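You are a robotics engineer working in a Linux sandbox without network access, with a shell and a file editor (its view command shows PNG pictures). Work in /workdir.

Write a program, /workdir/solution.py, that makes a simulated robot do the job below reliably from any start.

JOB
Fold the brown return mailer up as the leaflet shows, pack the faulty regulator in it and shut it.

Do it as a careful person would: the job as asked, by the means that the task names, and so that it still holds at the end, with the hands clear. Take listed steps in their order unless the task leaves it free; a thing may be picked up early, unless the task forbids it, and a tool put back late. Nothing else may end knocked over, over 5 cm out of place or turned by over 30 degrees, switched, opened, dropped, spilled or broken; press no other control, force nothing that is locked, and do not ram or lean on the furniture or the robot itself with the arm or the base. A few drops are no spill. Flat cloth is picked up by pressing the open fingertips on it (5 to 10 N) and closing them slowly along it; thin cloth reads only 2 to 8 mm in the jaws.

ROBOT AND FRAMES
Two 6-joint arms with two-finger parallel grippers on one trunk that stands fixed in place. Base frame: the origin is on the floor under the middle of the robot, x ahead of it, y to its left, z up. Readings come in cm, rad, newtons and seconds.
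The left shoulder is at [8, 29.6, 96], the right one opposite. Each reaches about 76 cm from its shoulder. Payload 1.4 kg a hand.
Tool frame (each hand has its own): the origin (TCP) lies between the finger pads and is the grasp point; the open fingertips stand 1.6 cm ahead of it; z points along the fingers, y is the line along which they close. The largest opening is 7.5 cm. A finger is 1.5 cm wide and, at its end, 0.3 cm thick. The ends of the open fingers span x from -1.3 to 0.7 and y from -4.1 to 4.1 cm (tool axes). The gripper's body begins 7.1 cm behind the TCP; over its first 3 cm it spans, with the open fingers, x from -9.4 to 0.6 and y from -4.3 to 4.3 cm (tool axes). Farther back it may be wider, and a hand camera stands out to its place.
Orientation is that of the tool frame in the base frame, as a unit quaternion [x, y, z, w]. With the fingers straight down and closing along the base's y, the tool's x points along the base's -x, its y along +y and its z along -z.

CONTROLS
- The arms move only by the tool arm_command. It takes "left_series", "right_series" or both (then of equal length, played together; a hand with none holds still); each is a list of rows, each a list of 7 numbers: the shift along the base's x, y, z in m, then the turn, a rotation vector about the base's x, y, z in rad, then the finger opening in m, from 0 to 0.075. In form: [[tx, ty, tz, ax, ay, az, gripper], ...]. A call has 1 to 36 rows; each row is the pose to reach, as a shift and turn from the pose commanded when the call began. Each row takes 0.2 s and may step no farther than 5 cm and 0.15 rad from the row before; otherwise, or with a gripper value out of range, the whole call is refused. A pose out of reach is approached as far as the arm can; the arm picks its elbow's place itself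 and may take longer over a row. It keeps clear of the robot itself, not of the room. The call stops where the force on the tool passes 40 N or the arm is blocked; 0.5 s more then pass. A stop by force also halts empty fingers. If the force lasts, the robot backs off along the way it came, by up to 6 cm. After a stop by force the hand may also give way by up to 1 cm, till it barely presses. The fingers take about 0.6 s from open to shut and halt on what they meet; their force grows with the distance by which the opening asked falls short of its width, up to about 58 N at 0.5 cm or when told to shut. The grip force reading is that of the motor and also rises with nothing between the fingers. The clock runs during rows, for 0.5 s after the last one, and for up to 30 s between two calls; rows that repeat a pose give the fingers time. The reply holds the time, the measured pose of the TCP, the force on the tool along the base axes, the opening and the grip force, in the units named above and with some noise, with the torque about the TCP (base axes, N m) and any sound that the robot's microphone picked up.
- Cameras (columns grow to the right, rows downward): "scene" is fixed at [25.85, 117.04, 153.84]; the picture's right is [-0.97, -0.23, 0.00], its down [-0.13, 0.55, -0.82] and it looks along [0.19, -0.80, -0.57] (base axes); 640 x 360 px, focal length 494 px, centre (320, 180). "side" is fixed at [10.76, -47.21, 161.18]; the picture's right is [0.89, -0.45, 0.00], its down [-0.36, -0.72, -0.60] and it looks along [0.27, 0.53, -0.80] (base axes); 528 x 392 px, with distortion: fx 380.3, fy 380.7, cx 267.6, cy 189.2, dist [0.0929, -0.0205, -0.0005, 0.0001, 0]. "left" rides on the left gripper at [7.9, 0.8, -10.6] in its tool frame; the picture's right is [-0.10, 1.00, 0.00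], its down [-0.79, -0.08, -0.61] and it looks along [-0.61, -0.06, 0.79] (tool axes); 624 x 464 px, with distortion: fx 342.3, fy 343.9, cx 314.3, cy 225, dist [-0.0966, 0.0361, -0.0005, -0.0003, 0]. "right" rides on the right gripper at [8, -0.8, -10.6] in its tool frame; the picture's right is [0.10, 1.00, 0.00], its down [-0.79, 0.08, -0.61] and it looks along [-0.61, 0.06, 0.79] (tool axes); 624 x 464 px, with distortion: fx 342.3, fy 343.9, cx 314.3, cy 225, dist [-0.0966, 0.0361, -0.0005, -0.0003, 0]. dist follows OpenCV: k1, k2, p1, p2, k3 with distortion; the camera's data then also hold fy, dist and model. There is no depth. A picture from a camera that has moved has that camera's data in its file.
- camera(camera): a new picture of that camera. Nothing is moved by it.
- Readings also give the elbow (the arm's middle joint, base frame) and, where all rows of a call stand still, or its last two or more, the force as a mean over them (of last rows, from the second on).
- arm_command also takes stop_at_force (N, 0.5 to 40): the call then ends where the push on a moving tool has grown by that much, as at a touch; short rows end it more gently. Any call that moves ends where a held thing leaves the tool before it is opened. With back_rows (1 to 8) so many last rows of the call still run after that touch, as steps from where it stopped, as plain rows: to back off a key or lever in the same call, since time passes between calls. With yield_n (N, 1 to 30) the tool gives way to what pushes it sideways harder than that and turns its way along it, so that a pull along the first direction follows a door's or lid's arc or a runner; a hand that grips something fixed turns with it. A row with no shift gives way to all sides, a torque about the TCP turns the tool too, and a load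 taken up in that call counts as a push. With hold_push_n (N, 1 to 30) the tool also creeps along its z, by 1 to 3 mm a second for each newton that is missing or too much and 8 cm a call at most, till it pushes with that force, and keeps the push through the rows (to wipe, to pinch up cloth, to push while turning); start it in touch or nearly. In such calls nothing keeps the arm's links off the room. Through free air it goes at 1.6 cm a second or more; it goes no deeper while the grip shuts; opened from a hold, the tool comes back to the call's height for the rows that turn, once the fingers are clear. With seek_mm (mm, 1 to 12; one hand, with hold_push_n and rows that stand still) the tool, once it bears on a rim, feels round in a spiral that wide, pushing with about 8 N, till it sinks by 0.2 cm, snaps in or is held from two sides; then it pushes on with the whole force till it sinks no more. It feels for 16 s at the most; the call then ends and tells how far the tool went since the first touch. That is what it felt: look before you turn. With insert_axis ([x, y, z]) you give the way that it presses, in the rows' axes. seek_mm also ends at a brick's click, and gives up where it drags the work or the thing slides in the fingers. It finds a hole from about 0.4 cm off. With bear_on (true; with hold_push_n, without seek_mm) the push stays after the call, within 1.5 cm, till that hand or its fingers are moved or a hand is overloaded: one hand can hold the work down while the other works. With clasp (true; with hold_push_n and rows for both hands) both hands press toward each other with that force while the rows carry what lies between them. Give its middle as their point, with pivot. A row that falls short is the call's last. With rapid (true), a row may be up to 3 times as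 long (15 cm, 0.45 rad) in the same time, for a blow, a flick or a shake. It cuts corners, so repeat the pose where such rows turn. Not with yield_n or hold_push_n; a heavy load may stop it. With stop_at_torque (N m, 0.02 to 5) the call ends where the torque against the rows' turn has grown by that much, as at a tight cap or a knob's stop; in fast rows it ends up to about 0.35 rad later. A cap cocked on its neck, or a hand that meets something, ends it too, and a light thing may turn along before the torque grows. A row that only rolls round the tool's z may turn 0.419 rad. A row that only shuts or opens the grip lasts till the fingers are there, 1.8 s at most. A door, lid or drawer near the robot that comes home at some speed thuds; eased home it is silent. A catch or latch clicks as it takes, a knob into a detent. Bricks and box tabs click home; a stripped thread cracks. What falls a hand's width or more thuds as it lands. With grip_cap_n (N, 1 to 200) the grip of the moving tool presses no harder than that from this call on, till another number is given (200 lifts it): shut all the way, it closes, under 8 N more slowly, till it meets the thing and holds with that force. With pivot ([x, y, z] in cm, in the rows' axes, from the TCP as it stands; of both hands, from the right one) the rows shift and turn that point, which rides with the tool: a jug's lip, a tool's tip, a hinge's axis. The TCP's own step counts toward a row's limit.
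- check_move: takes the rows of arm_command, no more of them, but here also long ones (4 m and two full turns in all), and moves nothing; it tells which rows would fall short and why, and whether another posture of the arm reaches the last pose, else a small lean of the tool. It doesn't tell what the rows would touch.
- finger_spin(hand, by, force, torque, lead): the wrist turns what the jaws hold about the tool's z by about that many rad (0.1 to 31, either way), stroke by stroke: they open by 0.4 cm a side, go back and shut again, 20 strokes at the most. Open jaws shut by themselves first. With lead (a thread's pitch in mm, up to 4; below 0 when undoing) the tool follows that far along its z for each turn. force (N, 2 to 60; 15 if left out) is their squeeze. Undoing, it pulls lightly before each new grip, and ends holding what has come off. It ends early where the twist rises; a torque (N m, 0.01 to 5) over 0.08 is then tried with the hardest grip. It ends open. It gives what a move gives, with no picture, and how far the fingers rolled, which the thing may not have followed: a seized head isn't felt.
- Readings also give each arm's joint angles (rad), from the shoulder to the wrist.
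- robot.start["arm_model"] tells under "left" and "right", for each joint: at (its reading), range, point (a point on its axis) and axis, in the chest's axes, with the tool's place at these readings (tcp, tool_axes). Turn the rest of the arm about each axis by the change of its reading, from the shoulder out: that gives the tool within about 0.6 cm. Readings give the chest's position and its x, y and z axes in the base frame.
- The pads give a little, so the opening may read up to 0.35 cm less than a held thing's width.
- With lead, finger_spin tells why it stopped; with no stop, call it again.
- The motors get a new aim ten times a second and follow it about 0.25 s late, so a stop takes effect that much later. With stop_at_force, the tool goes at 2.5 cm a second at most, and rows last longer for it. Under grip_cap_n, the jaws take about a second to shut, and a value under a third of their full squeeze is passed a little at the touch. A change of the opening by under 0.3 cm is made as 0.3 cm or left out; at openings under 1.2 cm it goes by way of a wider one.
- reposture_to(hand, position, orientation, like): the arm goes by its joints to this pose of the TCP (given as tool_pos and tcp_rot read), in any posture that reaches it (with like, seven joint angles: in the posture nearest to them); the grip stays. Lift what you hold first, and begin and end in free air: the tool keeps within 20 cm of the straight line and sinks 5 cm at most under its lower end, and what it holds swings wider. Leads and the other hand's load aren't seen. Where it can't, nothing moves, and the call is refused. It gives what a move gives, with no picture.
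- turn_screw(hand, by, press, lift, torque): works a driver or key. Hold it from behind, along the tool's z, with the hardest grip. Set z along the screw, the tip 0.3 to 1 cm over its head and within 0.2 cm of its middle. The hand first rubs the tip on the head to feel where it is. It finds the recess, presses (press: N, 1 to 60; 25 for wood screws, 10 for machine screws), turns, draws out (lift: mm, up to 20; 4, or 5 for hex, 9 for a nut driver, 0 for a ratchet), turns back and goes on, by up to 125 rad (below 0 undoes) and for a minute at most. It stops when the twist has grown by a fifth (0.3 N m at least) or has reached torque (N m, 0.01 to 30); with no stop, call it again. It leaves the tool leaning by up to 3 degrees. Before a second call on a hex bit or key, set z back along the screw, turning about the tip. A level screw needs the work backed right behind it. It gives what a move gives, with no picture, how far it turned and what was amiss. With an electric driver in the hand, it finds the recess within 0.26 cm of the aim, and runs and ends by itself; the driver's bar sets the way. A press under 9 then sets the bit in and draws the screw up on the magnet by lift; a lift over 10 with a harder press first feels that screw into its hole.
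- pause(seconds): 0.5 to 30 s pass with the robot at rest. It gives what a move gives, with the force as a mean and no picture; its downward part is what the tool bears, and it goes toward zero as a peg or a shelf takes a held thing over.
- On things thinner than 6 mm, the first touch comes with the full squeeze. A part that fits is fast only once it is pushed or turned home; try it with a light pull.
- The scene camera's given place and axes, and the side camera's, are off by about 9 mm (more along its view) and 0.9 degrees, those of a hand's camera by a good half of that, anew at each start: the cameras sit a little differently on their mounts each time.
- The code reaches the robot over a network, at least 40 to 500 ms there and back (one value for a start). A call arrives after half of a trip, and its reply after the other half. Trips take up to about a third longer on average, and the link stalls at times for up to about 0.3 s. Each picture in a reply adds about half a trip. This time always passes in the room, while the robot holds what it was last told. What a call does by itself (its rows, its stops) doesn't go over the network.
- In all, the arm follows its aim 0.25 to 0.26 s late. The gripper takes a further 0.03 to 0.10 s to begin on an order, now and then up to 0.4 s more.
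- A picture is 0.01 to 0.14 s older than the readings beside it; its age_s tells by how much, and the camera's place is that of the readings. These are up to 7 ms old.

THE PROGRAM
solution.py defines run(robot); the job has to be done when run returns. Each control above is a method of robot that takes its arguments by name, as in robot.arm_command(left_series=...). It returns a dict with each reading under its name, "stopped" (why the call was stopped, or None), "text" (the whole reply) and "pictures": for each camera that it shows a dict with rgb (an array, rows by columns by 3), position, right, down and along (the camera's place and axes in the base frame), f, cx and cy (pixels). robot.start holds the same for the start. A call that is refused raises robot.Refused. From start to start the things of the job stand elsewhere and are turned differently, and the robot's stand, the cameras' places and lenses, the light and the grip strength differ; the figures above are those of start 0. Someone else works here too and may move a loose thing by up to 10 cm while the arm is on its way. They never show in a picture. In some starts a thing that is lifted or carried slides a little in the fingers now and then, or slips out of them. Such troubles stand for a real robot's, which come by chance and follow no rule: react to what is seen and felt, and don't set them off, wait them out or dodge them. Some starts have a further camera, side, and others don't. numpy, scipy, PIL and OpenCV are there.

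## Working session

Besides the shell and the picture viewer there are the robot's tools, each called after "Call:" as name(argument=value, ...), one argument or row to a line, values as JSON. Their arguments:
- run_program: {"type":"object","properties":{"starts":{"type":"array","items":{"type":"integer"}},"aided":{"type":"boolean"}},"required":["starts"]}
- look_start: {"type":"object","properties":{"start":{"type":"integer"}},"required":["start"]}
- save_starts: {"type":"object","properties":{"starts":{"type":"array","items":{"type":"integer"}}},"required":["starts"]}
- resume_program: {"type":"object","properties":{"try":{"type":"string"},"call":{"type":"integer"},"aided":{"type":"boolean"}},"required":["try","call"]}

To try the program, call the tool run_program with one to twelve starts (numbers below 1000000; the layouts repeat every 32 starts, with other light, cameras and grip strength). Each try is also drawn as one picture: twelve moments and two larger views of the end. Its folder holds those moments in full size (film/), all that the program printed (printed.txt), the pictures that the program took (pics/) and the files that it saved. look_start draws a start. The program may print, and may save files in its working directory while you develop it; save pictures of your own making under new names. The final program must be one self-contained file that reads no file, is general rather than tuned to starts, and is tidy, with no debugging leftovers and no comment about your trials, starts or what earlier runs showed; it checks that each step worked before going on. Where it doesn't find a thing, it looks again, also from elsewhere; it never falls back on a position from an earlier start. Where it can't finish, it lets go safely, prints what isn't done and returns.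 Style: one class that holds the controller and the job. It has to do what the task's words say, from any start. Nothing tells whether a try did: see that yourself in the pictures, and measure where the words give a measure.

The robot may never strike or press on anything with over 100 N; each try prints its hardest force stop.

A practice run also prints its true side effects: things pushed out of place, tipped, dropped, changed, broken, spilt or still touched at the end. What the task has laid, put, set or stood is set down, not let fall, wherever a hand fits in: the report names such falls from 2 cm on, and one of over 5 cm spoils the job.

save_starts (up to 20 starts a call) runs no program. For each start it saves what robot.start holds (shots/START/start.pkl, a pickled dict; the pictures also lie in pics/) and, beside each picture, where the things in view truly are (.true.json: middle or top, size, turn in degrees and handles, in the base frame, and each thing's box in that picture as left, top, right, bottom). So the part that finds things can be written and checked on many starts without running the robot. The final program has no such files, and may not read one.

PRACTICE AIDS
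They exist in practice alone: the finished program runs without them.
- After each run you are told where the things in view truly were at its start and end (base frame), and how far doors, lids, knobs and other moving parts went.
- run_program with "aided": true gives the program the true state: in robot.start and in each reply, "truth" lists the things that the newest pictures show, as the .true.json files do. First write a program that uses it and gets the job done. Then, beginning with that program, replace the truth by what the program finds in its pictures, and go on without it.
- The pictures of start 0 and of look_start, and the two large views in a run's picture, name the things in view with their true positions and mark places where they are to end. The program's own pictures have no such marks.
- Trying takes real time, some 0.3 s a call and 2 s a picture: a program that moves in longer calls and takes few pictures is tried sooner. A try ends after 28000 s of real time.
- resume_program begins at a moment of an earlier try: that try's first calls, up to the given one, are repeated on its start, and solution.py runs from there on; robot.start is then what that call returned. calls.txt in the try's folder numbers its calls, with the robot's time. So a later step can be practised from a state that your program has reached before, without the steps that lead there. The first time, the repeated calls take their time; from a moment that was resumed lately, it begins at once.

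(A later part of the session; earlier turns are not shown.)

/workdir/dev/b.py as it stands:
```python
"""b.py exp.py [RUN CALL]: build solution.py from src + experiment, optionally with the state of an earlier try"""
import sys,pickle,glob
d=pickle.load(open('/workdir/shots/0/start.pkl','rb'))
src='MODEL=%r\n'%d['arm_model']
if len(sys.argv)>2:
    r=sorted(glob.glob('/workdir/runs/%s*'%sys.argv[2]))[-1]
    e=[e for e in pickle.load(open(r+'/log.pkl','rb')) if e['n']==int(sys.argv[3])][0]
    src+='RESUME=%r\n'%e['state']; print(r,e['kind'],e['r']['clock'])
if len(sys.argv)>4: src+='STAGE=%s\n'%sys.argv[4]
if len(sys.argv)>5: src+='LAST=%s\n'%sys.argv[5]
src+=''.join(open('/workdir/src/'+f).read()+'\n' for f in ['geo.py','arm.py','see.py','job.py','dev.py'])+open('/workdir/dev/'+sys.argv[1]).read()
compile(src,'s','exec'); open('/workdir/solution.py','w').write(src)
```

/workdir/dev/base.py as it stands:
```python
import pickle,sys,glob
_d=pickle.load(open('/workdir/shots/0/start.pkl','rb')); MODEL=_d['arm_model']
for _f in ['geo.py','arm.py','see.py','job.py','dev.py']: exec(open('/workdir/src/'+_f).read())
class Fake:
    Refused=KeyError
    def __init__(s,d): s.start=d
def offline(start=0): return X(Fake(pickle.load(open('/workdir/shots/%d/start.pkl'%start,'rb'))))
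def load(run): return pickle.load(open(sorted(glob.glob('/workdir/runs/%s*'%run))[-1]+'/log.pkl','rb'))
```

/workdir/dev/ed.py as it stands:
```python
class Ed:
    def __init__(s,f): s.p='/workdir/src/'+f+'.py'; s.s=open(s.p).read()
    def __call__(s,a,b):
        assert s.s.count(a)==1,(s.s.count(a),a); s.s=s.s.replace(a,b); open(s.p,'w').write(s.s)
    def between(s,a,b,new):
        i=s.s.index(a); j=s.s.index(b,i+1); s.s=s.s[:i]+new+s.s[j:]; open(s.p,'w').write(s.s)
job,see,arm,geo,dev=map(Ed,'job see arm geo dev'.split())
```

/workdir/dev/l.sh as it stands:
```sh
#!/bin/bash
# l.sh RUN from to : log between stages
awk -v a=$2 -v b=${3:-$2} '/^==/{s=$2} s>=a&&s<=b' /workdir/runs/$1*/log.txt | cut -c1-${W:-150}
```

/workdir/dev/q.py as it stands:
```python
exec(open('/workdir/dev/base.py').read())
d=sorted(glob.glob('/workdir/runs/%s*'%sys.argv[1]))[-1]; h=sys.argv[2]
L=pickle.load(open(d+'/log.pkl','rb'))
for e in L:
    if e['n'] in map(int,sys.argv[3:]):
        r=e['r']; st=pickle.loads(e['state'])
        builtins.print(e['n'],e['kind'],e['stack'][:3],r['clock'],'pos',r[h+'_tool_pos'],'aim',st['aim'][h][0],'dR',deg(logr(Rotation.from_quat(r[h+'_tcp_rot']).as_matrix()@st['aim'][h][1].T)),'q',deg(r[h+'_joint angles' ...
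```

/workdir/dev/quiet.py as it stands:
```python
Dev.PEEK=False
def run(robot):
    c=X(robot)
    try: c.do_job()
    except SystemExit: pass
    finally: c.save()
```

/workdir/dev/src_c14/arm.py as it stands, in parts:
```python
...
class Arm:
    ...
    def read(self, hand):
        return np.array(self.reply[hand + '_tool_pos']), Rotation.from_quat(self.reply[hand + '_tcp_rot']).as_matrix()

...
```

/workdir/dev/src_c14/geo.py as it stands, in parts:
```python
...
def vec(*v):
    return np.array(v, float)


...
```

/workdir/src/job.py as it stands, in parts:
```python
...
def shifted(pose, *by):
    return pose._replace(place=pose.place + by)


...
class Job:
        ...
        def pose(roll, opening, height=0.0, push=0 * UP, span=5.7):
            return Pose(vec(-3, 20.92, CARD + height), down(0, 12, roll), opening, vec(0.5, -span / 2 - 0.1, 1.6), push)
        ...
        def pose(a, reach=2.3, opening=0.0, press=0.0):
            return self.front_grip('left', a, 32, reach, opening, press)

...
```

```bash
cd /workdir; cat > dev/e1.py <<'E'
exec(open('/workdir/dev/ed.py').read())
job("for opening in (0.89, 0.8, 0.7, 0.89):","for opening in (0.8, 0.7, 0.8, 0.7):")
job("vec(-3.5, -7.1, 1.0)","vec(-3.5, -7.4, 1.0)")
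job("shifted(low, 0, -6, 4), shifted(low, 0, -5.5, 0.2)","shifted(low, 0, -5.7, 4), shifted(low, 0, -5.2, 0.2)")
E
python3 dev/e1.py; bash dev/l.sh 113_start116 7 7 | cut -c1-200; python3 dev/q.py 113_start116 right $(seq 140 165) | grep raise_front | cut -c1-230;  bash dev/l.sh 113_start118 13 13 | cut -c1-200
```

```text
== 7 folding the crease "front" 136
#139 l (44.2 15.2 1) err(0.7 -0.9 -1.6)  |  507/11 95%222 s4 
   pinch 0.21
   plan right front tilt 4 margin 0.54 gap -2.4 19 27
#143 r (43.9 15.0 0) err(0.4 -1.0 -1.7)  |  551/11 98%209 s4 
   plan right front tilt 7 margin 0.60 gap -0.7 19 27
   pinch 0.39
#154 r (43.8 13.8 1) err(0.2 -0.9 -0.9) front 48 back 84 tuck 22 | front=48 760/30 87%209 s29 
144 move ['go', 'raise_front_wall', '<lambda>'] 320.5 pos [39.01, 4.44, 79.58] aim [39.13  4.49 79.64] dR [-0.29 -0.03  0.27] q [ 38.  40.   0. 132. -52.  80.  60.] F [-1.0, -1.8, 0.0] M [-0.02, 0.0, 0.06] False
145 move ['go', 'move', 'raise_front_wall'] 322.2 pos [38.98, 10.17, 79.76] aim [38.99 10.02 79.45] dR [ 0.03 -0.65  0.35] q [ 45.  43.   0. 123. -47.  86.  64.] F [-1.6, -3.3, 1.4] M [0.03, -0.1, 0.03] False
146 move ['go', 'move', 'raise_front_wall'] 325.0 pos [38.97, 10.16, 79.69] aim [38.99 10.02 79.45] dR [-0.19 -0.54  0.2 ] q [ 45.  43.   0. 123. -47.  86.  64.] F [-1.2, -1.7, 1.8] M [0.05, -0.03, 0.06] False
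148 move ['go', 'move', 'raise_front_wall'] 329.7 pos [39.25, 8.24, 78.74] aim [39.05  7.62 77.57] dR [ 2.72 -0.77  0.  ] q [ 42.  46.   0. 126. -56.  83.  64.] F [-0.6, 1.1, 4.7] M [0.18, 0.07, -0.03] False
150 move ['go', 'move', 'raise_front_wall'] 336.7 pos [39.24, 11.69, 77.9] aim [38.65 11.2  77.29] dR [ 2.06 -1.39 -1.57] q [ 57.  56.   0.  71.  31. 119.  49.] F [-3.8, -7.7, 3.7] M [0.3, -0.1, -0.08] False
151 move ['wait', 'raise_front_wall', '<lambda>'] 349.2 pos [39.23, 11.71, 77.89] aim [38.65 11.2  77.29] dR [ 2.03 -1.38 -1.46] q [ 57.  56.   0.  71.  31. 119.  49.] F [-0.4, -3.5, 2.4] M [0.27, 0.01, -0.09] False
152 move ['go', 'move', 'raise_front_wall'] 353.8 pos [39.32, 5.52, 84.02] aim [39.26  5.52 83.98] dR [ 0.25  0.09 -0.4 ] q [ 44.  27.   0. 119. -14.  95.  53.] F [3.5, 3.7, -3.0] M [0.05, -0.07, -0.04] False
154 pic ['picture', 'look', 'raise_front_wall'] 354.9 pos [39.32, 5.52, 84.01] aim [39.26  5.52 83.98] dR [ 0.25  0.09 -0.4 ] q [ 44.  27.   0. 119. -14.  95.  53.] F [2.1, 2.1, -2.2] M [0.02, -0.02, -0.06] 0.044
== 13 rolling in a side wall 269
#272 l (42.1 11.0 -85) err(1.2 -0.6 -1.2) tuck 22 topR 93 innerR 86 | front=90 886/34 88%245 s4 
#276 r (42.0 10.6 -85) err(1.1 -1.0 -1.5)  |  910/48 92%144 s5 
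   pinch 0.22
#281 l (42.0 10.8 -85) err(1.0 -0.8 -1.2)  |  665/22 85%296 s9 f0.37
#284 l (42.0 10.9 -85) err(1.0 -0.7 -1.5)  |  513/8 93%289 s5 
   tipped 8.0 {'innerL': 77.8, 'innerR': 76.9}
  #292 ['stopped in row 7 (left hand): the held thing left the tool; the commanded pose is now the measured one']
  #296 ['stopped in row 3 (left hand): the force on the tool passed its limit at 50 N (the readings are from after the ']
Trouble while rolling in a side wall: stopped in row 3 (left hand): the force on the tool passed its limit at 50 N (the readings are from after the st
   at #296 <lambda>>lock_side>roll_in>move>go
#302 r (41.7 10.9 -85) err(1.2 -0.9 -1.6) outerL 90 topL 78 innerL 101 frontearL 90 | front=91 topL!(78)=92 innerL!(101)=93 frontearL!(90)=96 952/43 9
#307 l (41.7 11.1 -84) err(1.2 -0.7 -1.2)  | outerL=88 topL!(78)=90 innerL!(101)=93 frontearL!(90)=96 647/1 84%376 s3 f0.63
#311 l (41.5 11.0 -84) err(1.0 -0.8 -1.0)  | outerL=89 topL!(78)=90 innerL!(101)=67 532/7 81%388 s1 f0.58
#315 r (41.6 10.8 -84) err(1.1 -1.0 -0.9)  | innerL!(101)=77 872/42 88%159 s14 
   pinch 0.22
#320 l (41.4 11.0 -84) err(0.9 -0.8 -0.8)  | innerL!(100)=78 651/7 82%276 s2 f0.43
#323 l (41.5 11.2 -84) err(1.0 -0.6 -0.7)  | innerL!(100)=77 570/2 96%218 s4 
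  #326 ['heard: click, click']
#330 l (41.5 11.3 -84) err(1.0 -0.5 -1.7) topL 81 innerL 98 | topL!(81)=91 innerL!(98)=89 876/1 93%152 s1 
```

```bash
cd /workdir; cat > dev/e1.py <<'E'
exec(open('/workdir/dev/ed.py').read())
job("pose(a, press=5) for a in np.linspace(45, 101, 9)","pose(a, press=7) for a in np.linspace(45, 101, 9)")
E
python3 dev/e1.py; sed -n '/def pin_floor/,/def front_grip/p;/def fold_ear/,/def square_back_wall/p;/def flap_grip/,$p' src/job.py
```

```text
    def pin_floor(self, hand, place, turn, force=18):
        touch = Pose(vec(*place, CARD), turn, push=-4 * UP)
        above, *way = self.approach(hand, lambda: [backed_off(touch, 8), backed_off(touch, 1), touch, touch, touch._replace(push=-force * UP)])
        self.move(hand, above, step=2)
        self.move(hand, *way, step=0.6)

    def behind_back_wall(self, a, radius=4.45, lean=55, force=0.0):
        """The shut fingers so far from the wall's crease, behind the wall or the lid that prolongs it."""
        R, t = self.panel('back', back=a)
        return Pose(R @ (-3, 5.645 + radius, -np.interp(a, [120, 170], [0.5, 0.2])) + t, down(0, 15, -lean), push=force * R[:, 2])

    def push_back_wall(self, poses, pinned, ending, seconds, **guesses):
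        """With the floor pinned at this y, lead the left hand through the poses, resting before the last few."""
        worker, holder = HANDS
        self.approach(worker, poses, 'back')
        stand = self.x[STAND]
        self.pin_floor(holder, (-1, pinned), down(0, 20, 55))
        if self.off(stand) > 2:
            raise Hitch('the mailer has moved')
        way = self.plan(worker, self.placed(poses()), 'back')[1:]
        self.move(worker, *way[:-ending], step=1.5)
        self.wait(seconds)
        self.peek(worker)  # DEV
        self.move(worker, *way[-ending:])
        self.expect(crease('back'), rad(guesses['back']), rad(5))
        self.lift_off(holder)
        self.park(holder)
        self.overview(worker, (0, 5, 8), **guesses)

    def raise_back_wall(self):
        """Lift the lid by its tuck and reach in under it, so that the wall's crease gives and not the lid's."""
        def poses():
            edge = self.on_panel('tuck', (-3, 26.6, 0))[1]
            way = [Pose(vec(-3, edge + ahead, height), down(0, 15, -45)) for ahead, height in ((3, 5), (1.2, 1.3), (-0.3, 0.5))]
            steps = [(9, 19.6, 45), (17, 19.3, 50), (25, 18.9, 58), (33, 18, 66), (33, 14.6, 68), (32, 11.3, 68), (31, 8.5, 68)]
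            steps += [(a, np.interp(a, [30, 90], [8.5, 7]), np.interp(a, [40, 100], [68, 54]), 3) for a in np.arange(36, 112, 5)]
            steps += [(95, 7, 56), (80, 7, 60), (65, 7.5, 64), (50, 8, 66), (35, 10, 66)]
            return way + [self.behind_back_wall(*step) for step in steps]
        if self.angle('back') + self.angle('lid') < 10:
            self.lay_out(6)
        self.push_back_wall(poses, 0.5, 5, 8, back=60, lid=10, tuck=self.angle('tuck'))

    def fold_back_wall(self):
        """Swing wall and lid far over and keep them there, so that they spring back to upright."""
        def poses():
            steps = [(a, np.interp(a, [60, 110], [7, 4.45]), np.interp(a, [40, 70, 110, 150], [65, 58, 50, 30]),
                      np.interp(a, [60, 115, 150], [0, 5, 10])) for a in np.arange(156, min(self.angle('back'), 90) - 12, -5)[::-1]]
            steps += [(a, 4.45, lean) for a, lean in ((148, 33), (138, 39), (125, 45), (110, 52), (95, 55), (80, 55))]
            way = [self.behind_back_wall(*step) for step in steps]
            return [shifted(way[0], 0, 5, 1), *way, Pose(vec(-3, 14, 6), down(0, 15, -55))]
        self.push_back_wall(poses, -4, 7, 25, back=89, lid=0, tuck=self.angle('tuck'), backearL=-30, backearR=-30)

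    def front_grip(self, hand, a, pitch, reach=2.0, opening=0.0, press=0.0):
    def fold_ear(self, wall, side):
        hand, s, name = WORKER[side], SIDE[side], wall + 'ear' + side

        def pose(a, behind=0.0):
            R, t = self.panel(name, **{name: a})
            if wall == 'front':
                turn = down(90, 20, s * np.interp(a, [30, 120], [40, 30]))
            else:
                turn = down(90 - s * np.interp(a, [0, 90], [0, 25]), np.interp(a, [-30, 20, 110, 145], [5, 5, 3, 15]), s * 54)
            offset = ((BLADE - TIP) @ turn.T @ R[:, 2]).max() + CARD / 2 + behind
            return Pose(R @ (s * 12.7, -7.7 if wall == 'front' else 7.7, -offset) + t, turn, push=2 * R[:, 2])

        def poses():
            rest = self.angle(name)
            begin, end = pose(rest, 1.5), pose(70)
            if wall == 'back' and rest < 20:
                begin = pose(rest)._replace(place=self.on_panel(name, (s * 14.1, 7.7, 0)) + (-1.5 * s, 2, 0))
                rest = max(rest, 0)
            way = map(pose, np.linspace(rest, 152 + 3 * self.attempt, 14))
            return [backed_off(begin, 4), begin, *way, pose(115), pose(90), end, backed_off(end, 6)]
        self.hold_front(other_hand(hand))
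        way = self.approach(hand, poses, name)
        self.move(hand, *way[:-4], step=1.5 / (1 + self.attempt))
        self.wait(8)
        self.peek(hand)  # DEV
        self.move(hand, *way[-4:])
        self.look(hand, **{name: 90}, **({'back': self.angle('back')} if wall == 'back' else {}))

    def square_back_wall(self, side):
    def flap_grip(self, side, name, point, pitch, a, out=0.0, opening=0.0):
        """One of the lid's flaps between the fingers, which come from the side."""
        s, (R, t) = SIDE[side], self.panel(name, **{name: a})
        turn = R @ self.panel(name, back=90, lid=0, **{name: 0})[0].T @ down(90 + s * 90, pitch)
        return backed_off(Pose(R @ (s * point[0], point[1], 0) + t, turn, opening), out)

    def fold_tuck(self, side='R', turned=84):
        """Turn the flap in a pinch as far as the wrist goes, then press it on with the outer finger."""
        hand, s, peak = WORKER[side], SIDE[side], 122 + 4 * self.attempt

        def grip(*where):
            return self.flap_grip(side, 'tuck', (4.5, 24.7), 80, *where)

        def press(a, opening=3.2, force=0.0):
            R, t = self.panel('tuck', tuck=a)
            return Pose(R @ (s * 5.5, 24.8, -CARD / 2) + t, grip(turned).turn, opening, vec(0.7, -s * opening / 2, 0.6), force * R[:, 2])

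        def poses():
            rest = min(self.angle('tuck'), turned)
            way = [grip(rest, out, opening) for out, opening in ((8, 4), (4, 4), (0, 4), (0, 0), (0, 0), (0, 0))]
            way += [grip(a)._replace(push=vec(0, 2, -2)) for a in np.linspace(rest + 8, turned, 8)]
            way += [press(turned + 2 * opening, opening, 8) for opening in np.linspace(1.2, 3.2, 5)]
            way += [press(a, force=8) for a in np.linspace(turned + 12, peak, 6)]
            return way + [press(108, force=5), press(90, force=3), press(60), backed_off(press(60), 6)]
        self.hold_front(other_hand(hand), 45)
        way = self.approach(hand, poses, 'lid', True)
        self.move(hand, *way[:5], step=2)
        self.check_pinch(hand)
        self.move(hand, *way[5:-4], step=2)
        self.insist(hand, *self.placed([press(peak)]))
        self.wait(8)
        self.peek(hand)  # DEV
        self.move(hand, *way[-4:], step=2)
        self.overview(hand, (0, 3, 12), tuck=68, lid=self.angle('lid'))

    def start_wing(self, side, peak=72):
        hand, name = WORKER[side], 'wing' + side

        def grip(*where):
            return self.flap_grip(side, name, (10.0, 16.6), 60, *where)

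        def poses():
            rest = max(self.angle(name), 15)
            way = [grip(rest, out, opening) for out, opening in ((8, 4.5), (4, 4.5), (0, 4.5), (0, 0), (0, 0), (0, 0))]
            way += [grip(a) for a in np.r_[np.linspace(rest, peak, 8), np.linspace(peak, 42, 5)]]
            return way + [grip(42, 0, 3)] * 3 + [grip(42, 6, 3)]
        self.hold_front(other_hand(hand), 35)
        way = self.approach(hand, poses, 'lid', True)
        self.move(hand, *way[:5], step=2)
        self.check_pinch(hand)
        self.move(hand, *way[5:-9], step=2)
        self.wait(10)
        self.move(hand, *way[-9:], step=2)
        self.look(hand, **{name: 40}, lid=self.angle('lid'))

    def fold_wing(self, side):
        """Slide the open fingers over wing and lid from the side, so that one finger backs the lid."""
        hand, s, name, peak = WORKER[side], SIDE[side], 'wing' + side, 154 + 3 * self.attempt
        turn = down(90 + s * 90, 70)

        def pose(a, behind=0.0, slack=0.0, force=0.0):
            R, t = self.panel(name, **{name: a})
            lid, origin = self.panel('lid')
            place = R @ (s * np.interp(a, [55, 85, 95, 125], [11.7, 11.1, 11.1, 11.7]), 16.0, -CARD / 2 - behind) + t
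            opening = min((place - origin) @ lid[:, 2] + CARD / 2 + slack, 7.5)
            return Pose(place, turn, opening, vec(0.3, s * opening / 2, 1.6), force * R[:, 2] * (1, a < 90, 1))

        def poses():
            rest = self.angle(name)
            begin, end = pose(rest, 0.8, 2.5), pose(75, 0, 1.5)
            way = [backed_off(begin, 5), begin]
            way += [pose(a, 0, np.interp(a, [45, 90, 105, 135], [2, 1.2, 1.1, 0]), np.interp(a - rest, [0, 35], [2, 6]))
                    for a in np.linspace(rest, peak, 24)]
            return way + [pose(130, 0, 0.4), pose(105, 0, 1), end, backed_off(end, 6)]
        self.hold_front(other_hand(hand), 35)
        way = self.approach(hand, poses, 'lid')
        self.move(hand, *way[:-4])
        self.wait(10)
        self.peek(hand)  # DEV
        self.move(hand, *way[-4:])
        self.overview(hand, (s * 6, 3, 10), **{name: 90}, lid=self.angle('lid'))

    def back_stop(self, side):
        """Set the fingers on the table against the back wall, to keep the mailer from sliding."""
        hand, s = WORKER[side], SIDE[side]
        touch = Pose(vec(s * 5.5, 5.6, 0), down(90 + s * 5, 3, s * 48), push=-4 * UP)
        away, against = (shifted(touch, 0, *by)._replace(push=0 * UP) for by in ((2, 1), (0, 0.8)))
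        way = self.approach(hand, lambda: [backed_off(away, 8), away, against, touch, touch, touch._replace(push=-22 * UP)], 'back')
        self.move(hand, *way, step=1)

    def reopen_lid(self, side):
        """Push the tuck of a lid that hangs half shut in by its edge, which curls the one and raises the other."""
        hand, s = WORKER[side], SIDE[side]

        def pose(lid, tuck, ahead=0.0):
            edge = self.on_panel('tuck', (3, 26.6, 0), lid=lid, tuck=tuck)
            return Pose(edge - (0, 0.3 + ahead, 1), down(90 + s * 90, 20, -s * max(lid + tuck - 150, 0)))

        def poses():
            lid, tuck = self.angle('lid'), self.angle('tuck')
            begin, end = pose(lid, tuck, 1.5), pose(24, 68, 1)
            way = [*map(pose, np.linspace(lid, 40, 10), np.linspace(tuck, 130, 10)), *map(pose, np.linspace(34, -8, 8), [130] * 8)]
            return [backed_off(begin, 5), begin, *way, pose(10, 100), end, backed_off(end, 5)]
        way = self.approach(hand, poses, 'lid')
        self.move(hand, *way[:-3], step=1.5)
        self.wait(10)
        self.peek(hand)  # DEV
        self.move(hand, *way[-3:], step=1.5)
        self.overview(hand, lid=28, tuck=66)

    def shut_lid(self, side='L', x=4.5):
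        """Swing the lid down, one finger on it and the other guiding the tuck in behind the front wall."""
        hand, s = WORKER[side], SIDE[side]

        def pose(lid, tuck, slack=0.0, force=0.0):
            turn = down(90 + s * 90, 20, -s * np.clip(lid + tuck / 2 - 86, 0, 38))
            R, t = self.panel('lid', lid=lid)
            front, closing = self.on_panel('tuck', (x, np.interp(lid, [40, 57], [25.7, 25.1]), -CARD / 2), lid=lid, tuck=tuck), -s * turn[:, 1]
            opening = min(((R @ (x, 21.92, -CARD / 2) + t - front) @ R[:, 2]) / (closing @ R[:, 2]) + slack, 7.5)
            return Pose(front, turn, opening, finger(s, opening), -force * UP)

        def on_lid(a, lean, force):
            return Pose(self.on_panel('lid', (x, 19.6, -CARD / 2), lid=a), down(90 + s * 90, 20, -s * lean), 5.0, finger(-s, 5.0), -force * UP)

        def poses():
            lid, tuck, guided = self.angle('lid'), self.angle('tuck'), 124 + 3 * self.attempt
            way = [pose(lid, tuck, 1.5)]
            way += [pose(np.interp(k, [0, 9, 16], [lid, max(lid, 24), 57]), np.interp(k, [0, 3, 9, 14], [tuck, 92, 120, guided]),
                         np.interp(k, [0, 3, 9], [1.5, 0.8, 0])) for k in range(1, 17)]
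            way += [pose(*step) for step in ((61, guided), (65, guided), (69, guided - 2, 0, 1), (72, 112, 0, 2))]
            way = [on_lid(lid - 3, 20, 0)] if lid > 66 else way
            way.insert(0, shifted(way[0], 0, 0, 4))
            return way + [on_lid(*step) for step in ((75, 20, 2), (78, 14, 4), (82, 8, 5), (86, 3, 6), (90, 0, 8), (91, 0, 12))]
        self.withdraw()
        self.back_stop('R' if side == 'L' else 'L')
        if 40 < self.angle('lid') <= 66:
            self.reopen_lid(side)
        way = self.approach(hand, poses, 'lid')
        if self.PEEK: self.move(hand, *way[:-8], step=1.5); self.peek(hand); self.move(hand, *way[-8:-6], step=1.5); self.peek(hand); way = way[-6:]  # DEV
        self.move(hand, *way, step=1.5)
        self.wait(10)
        self.peek(hand)  # DEV
        self.expect(crease('lid'), rad(90), rad(3))
        self.expect(crease('tuck'), rad(90), rad(1))
        for each in (hand, other_hand(hand)):
            self.lift_off(each)
        self.park(other_hand(hand))
        self.wait(10)
        self.take_stock('lid', 'tuck')
```

```bash
cd /workdir && ls && ls dev src && python3 dev/b.py quiet.py && wc -l solution.py
```

```text
dev
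pics
runs
shots
solution.py
src
start0
dev:
b.py
balls.py
base.py
build.py
camfit.py
d1.txt
d2.txt
drags.py
dry0.txt
dry1.txt
dry10.txt
dry11.txt
dry12.txt
dry13.txt
dry14.txt
dry15.txt
dry16.txt
dry17.txt
dry18.txt
dry19.txt
dry2.txt
dry20.txt
dry21.txt
dry22.txt
dry23.txt
dry24.txt
dry25.txt
dry26.txt
dry27.txt
dry28.txt
dry29.txt
dry3.txt
dry30.txt
dry31.txt
dry4.txt
dry5.txt
dry6.txt
dry7.txt
dry8.txt
dry9.txt
dryall.py
drylay.py
drylay_old.py
e.py
e1.py
e2.py
e3.py
e4.py
ear.py
ed.py
f1.py
f10.py
f2.py
f3.py
f4.py
f5.py
f6.py
f7.py
f8.py
f9.py
final.py
final_098.py
flatfit.py
full.py
fw.py
g1.py
g2.py
g3.py
g4.py
g5.py
g6.py
gaps.py
geom_truth.py
grey.py
h1.py
h2.py
h3.py
i1.py
i2.py
i3.py
i4.py
i5.py
j1.py
k1.py
kinfit.py
l.sh
lay.pkl
lay2.py
layout.py
leaf.png
lib.py
m.png
m1.png
mc.pkl
mc.py
mont.py
moved.py
near.py
o1.txt
o2.txt
off.py
one.py
ov.py
ov_scene0.png
ov_scene1.png
overview.py
pg.py
pk.py
pl.py
plate.py
prim.py
q.py
q2.py
q3.py
quiet.py
reach.py
reach2.py
rect.py
replay.py
rl.py
s.py
sl.py
split.py
src_c10
src_c11
src_c12
src_c13
src_c14
src_c3
src_c6
src_c7
src_c8a
src_c9a
src_c9b
st.pkl
st.py
st2.py
st3.py
stands.py
stiff.py
t.py
t1.py
t2.py
t3.py
t4.py
t5.py
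t6.py
t7.py
t8.py
t9.py
tip.py
tips.py
tp.py
tr.py
trail.py
v0.py
x.py
x1.py

src:
arm.py
dev.py
geo.py
job.py
see.py
1834 solution.py
```

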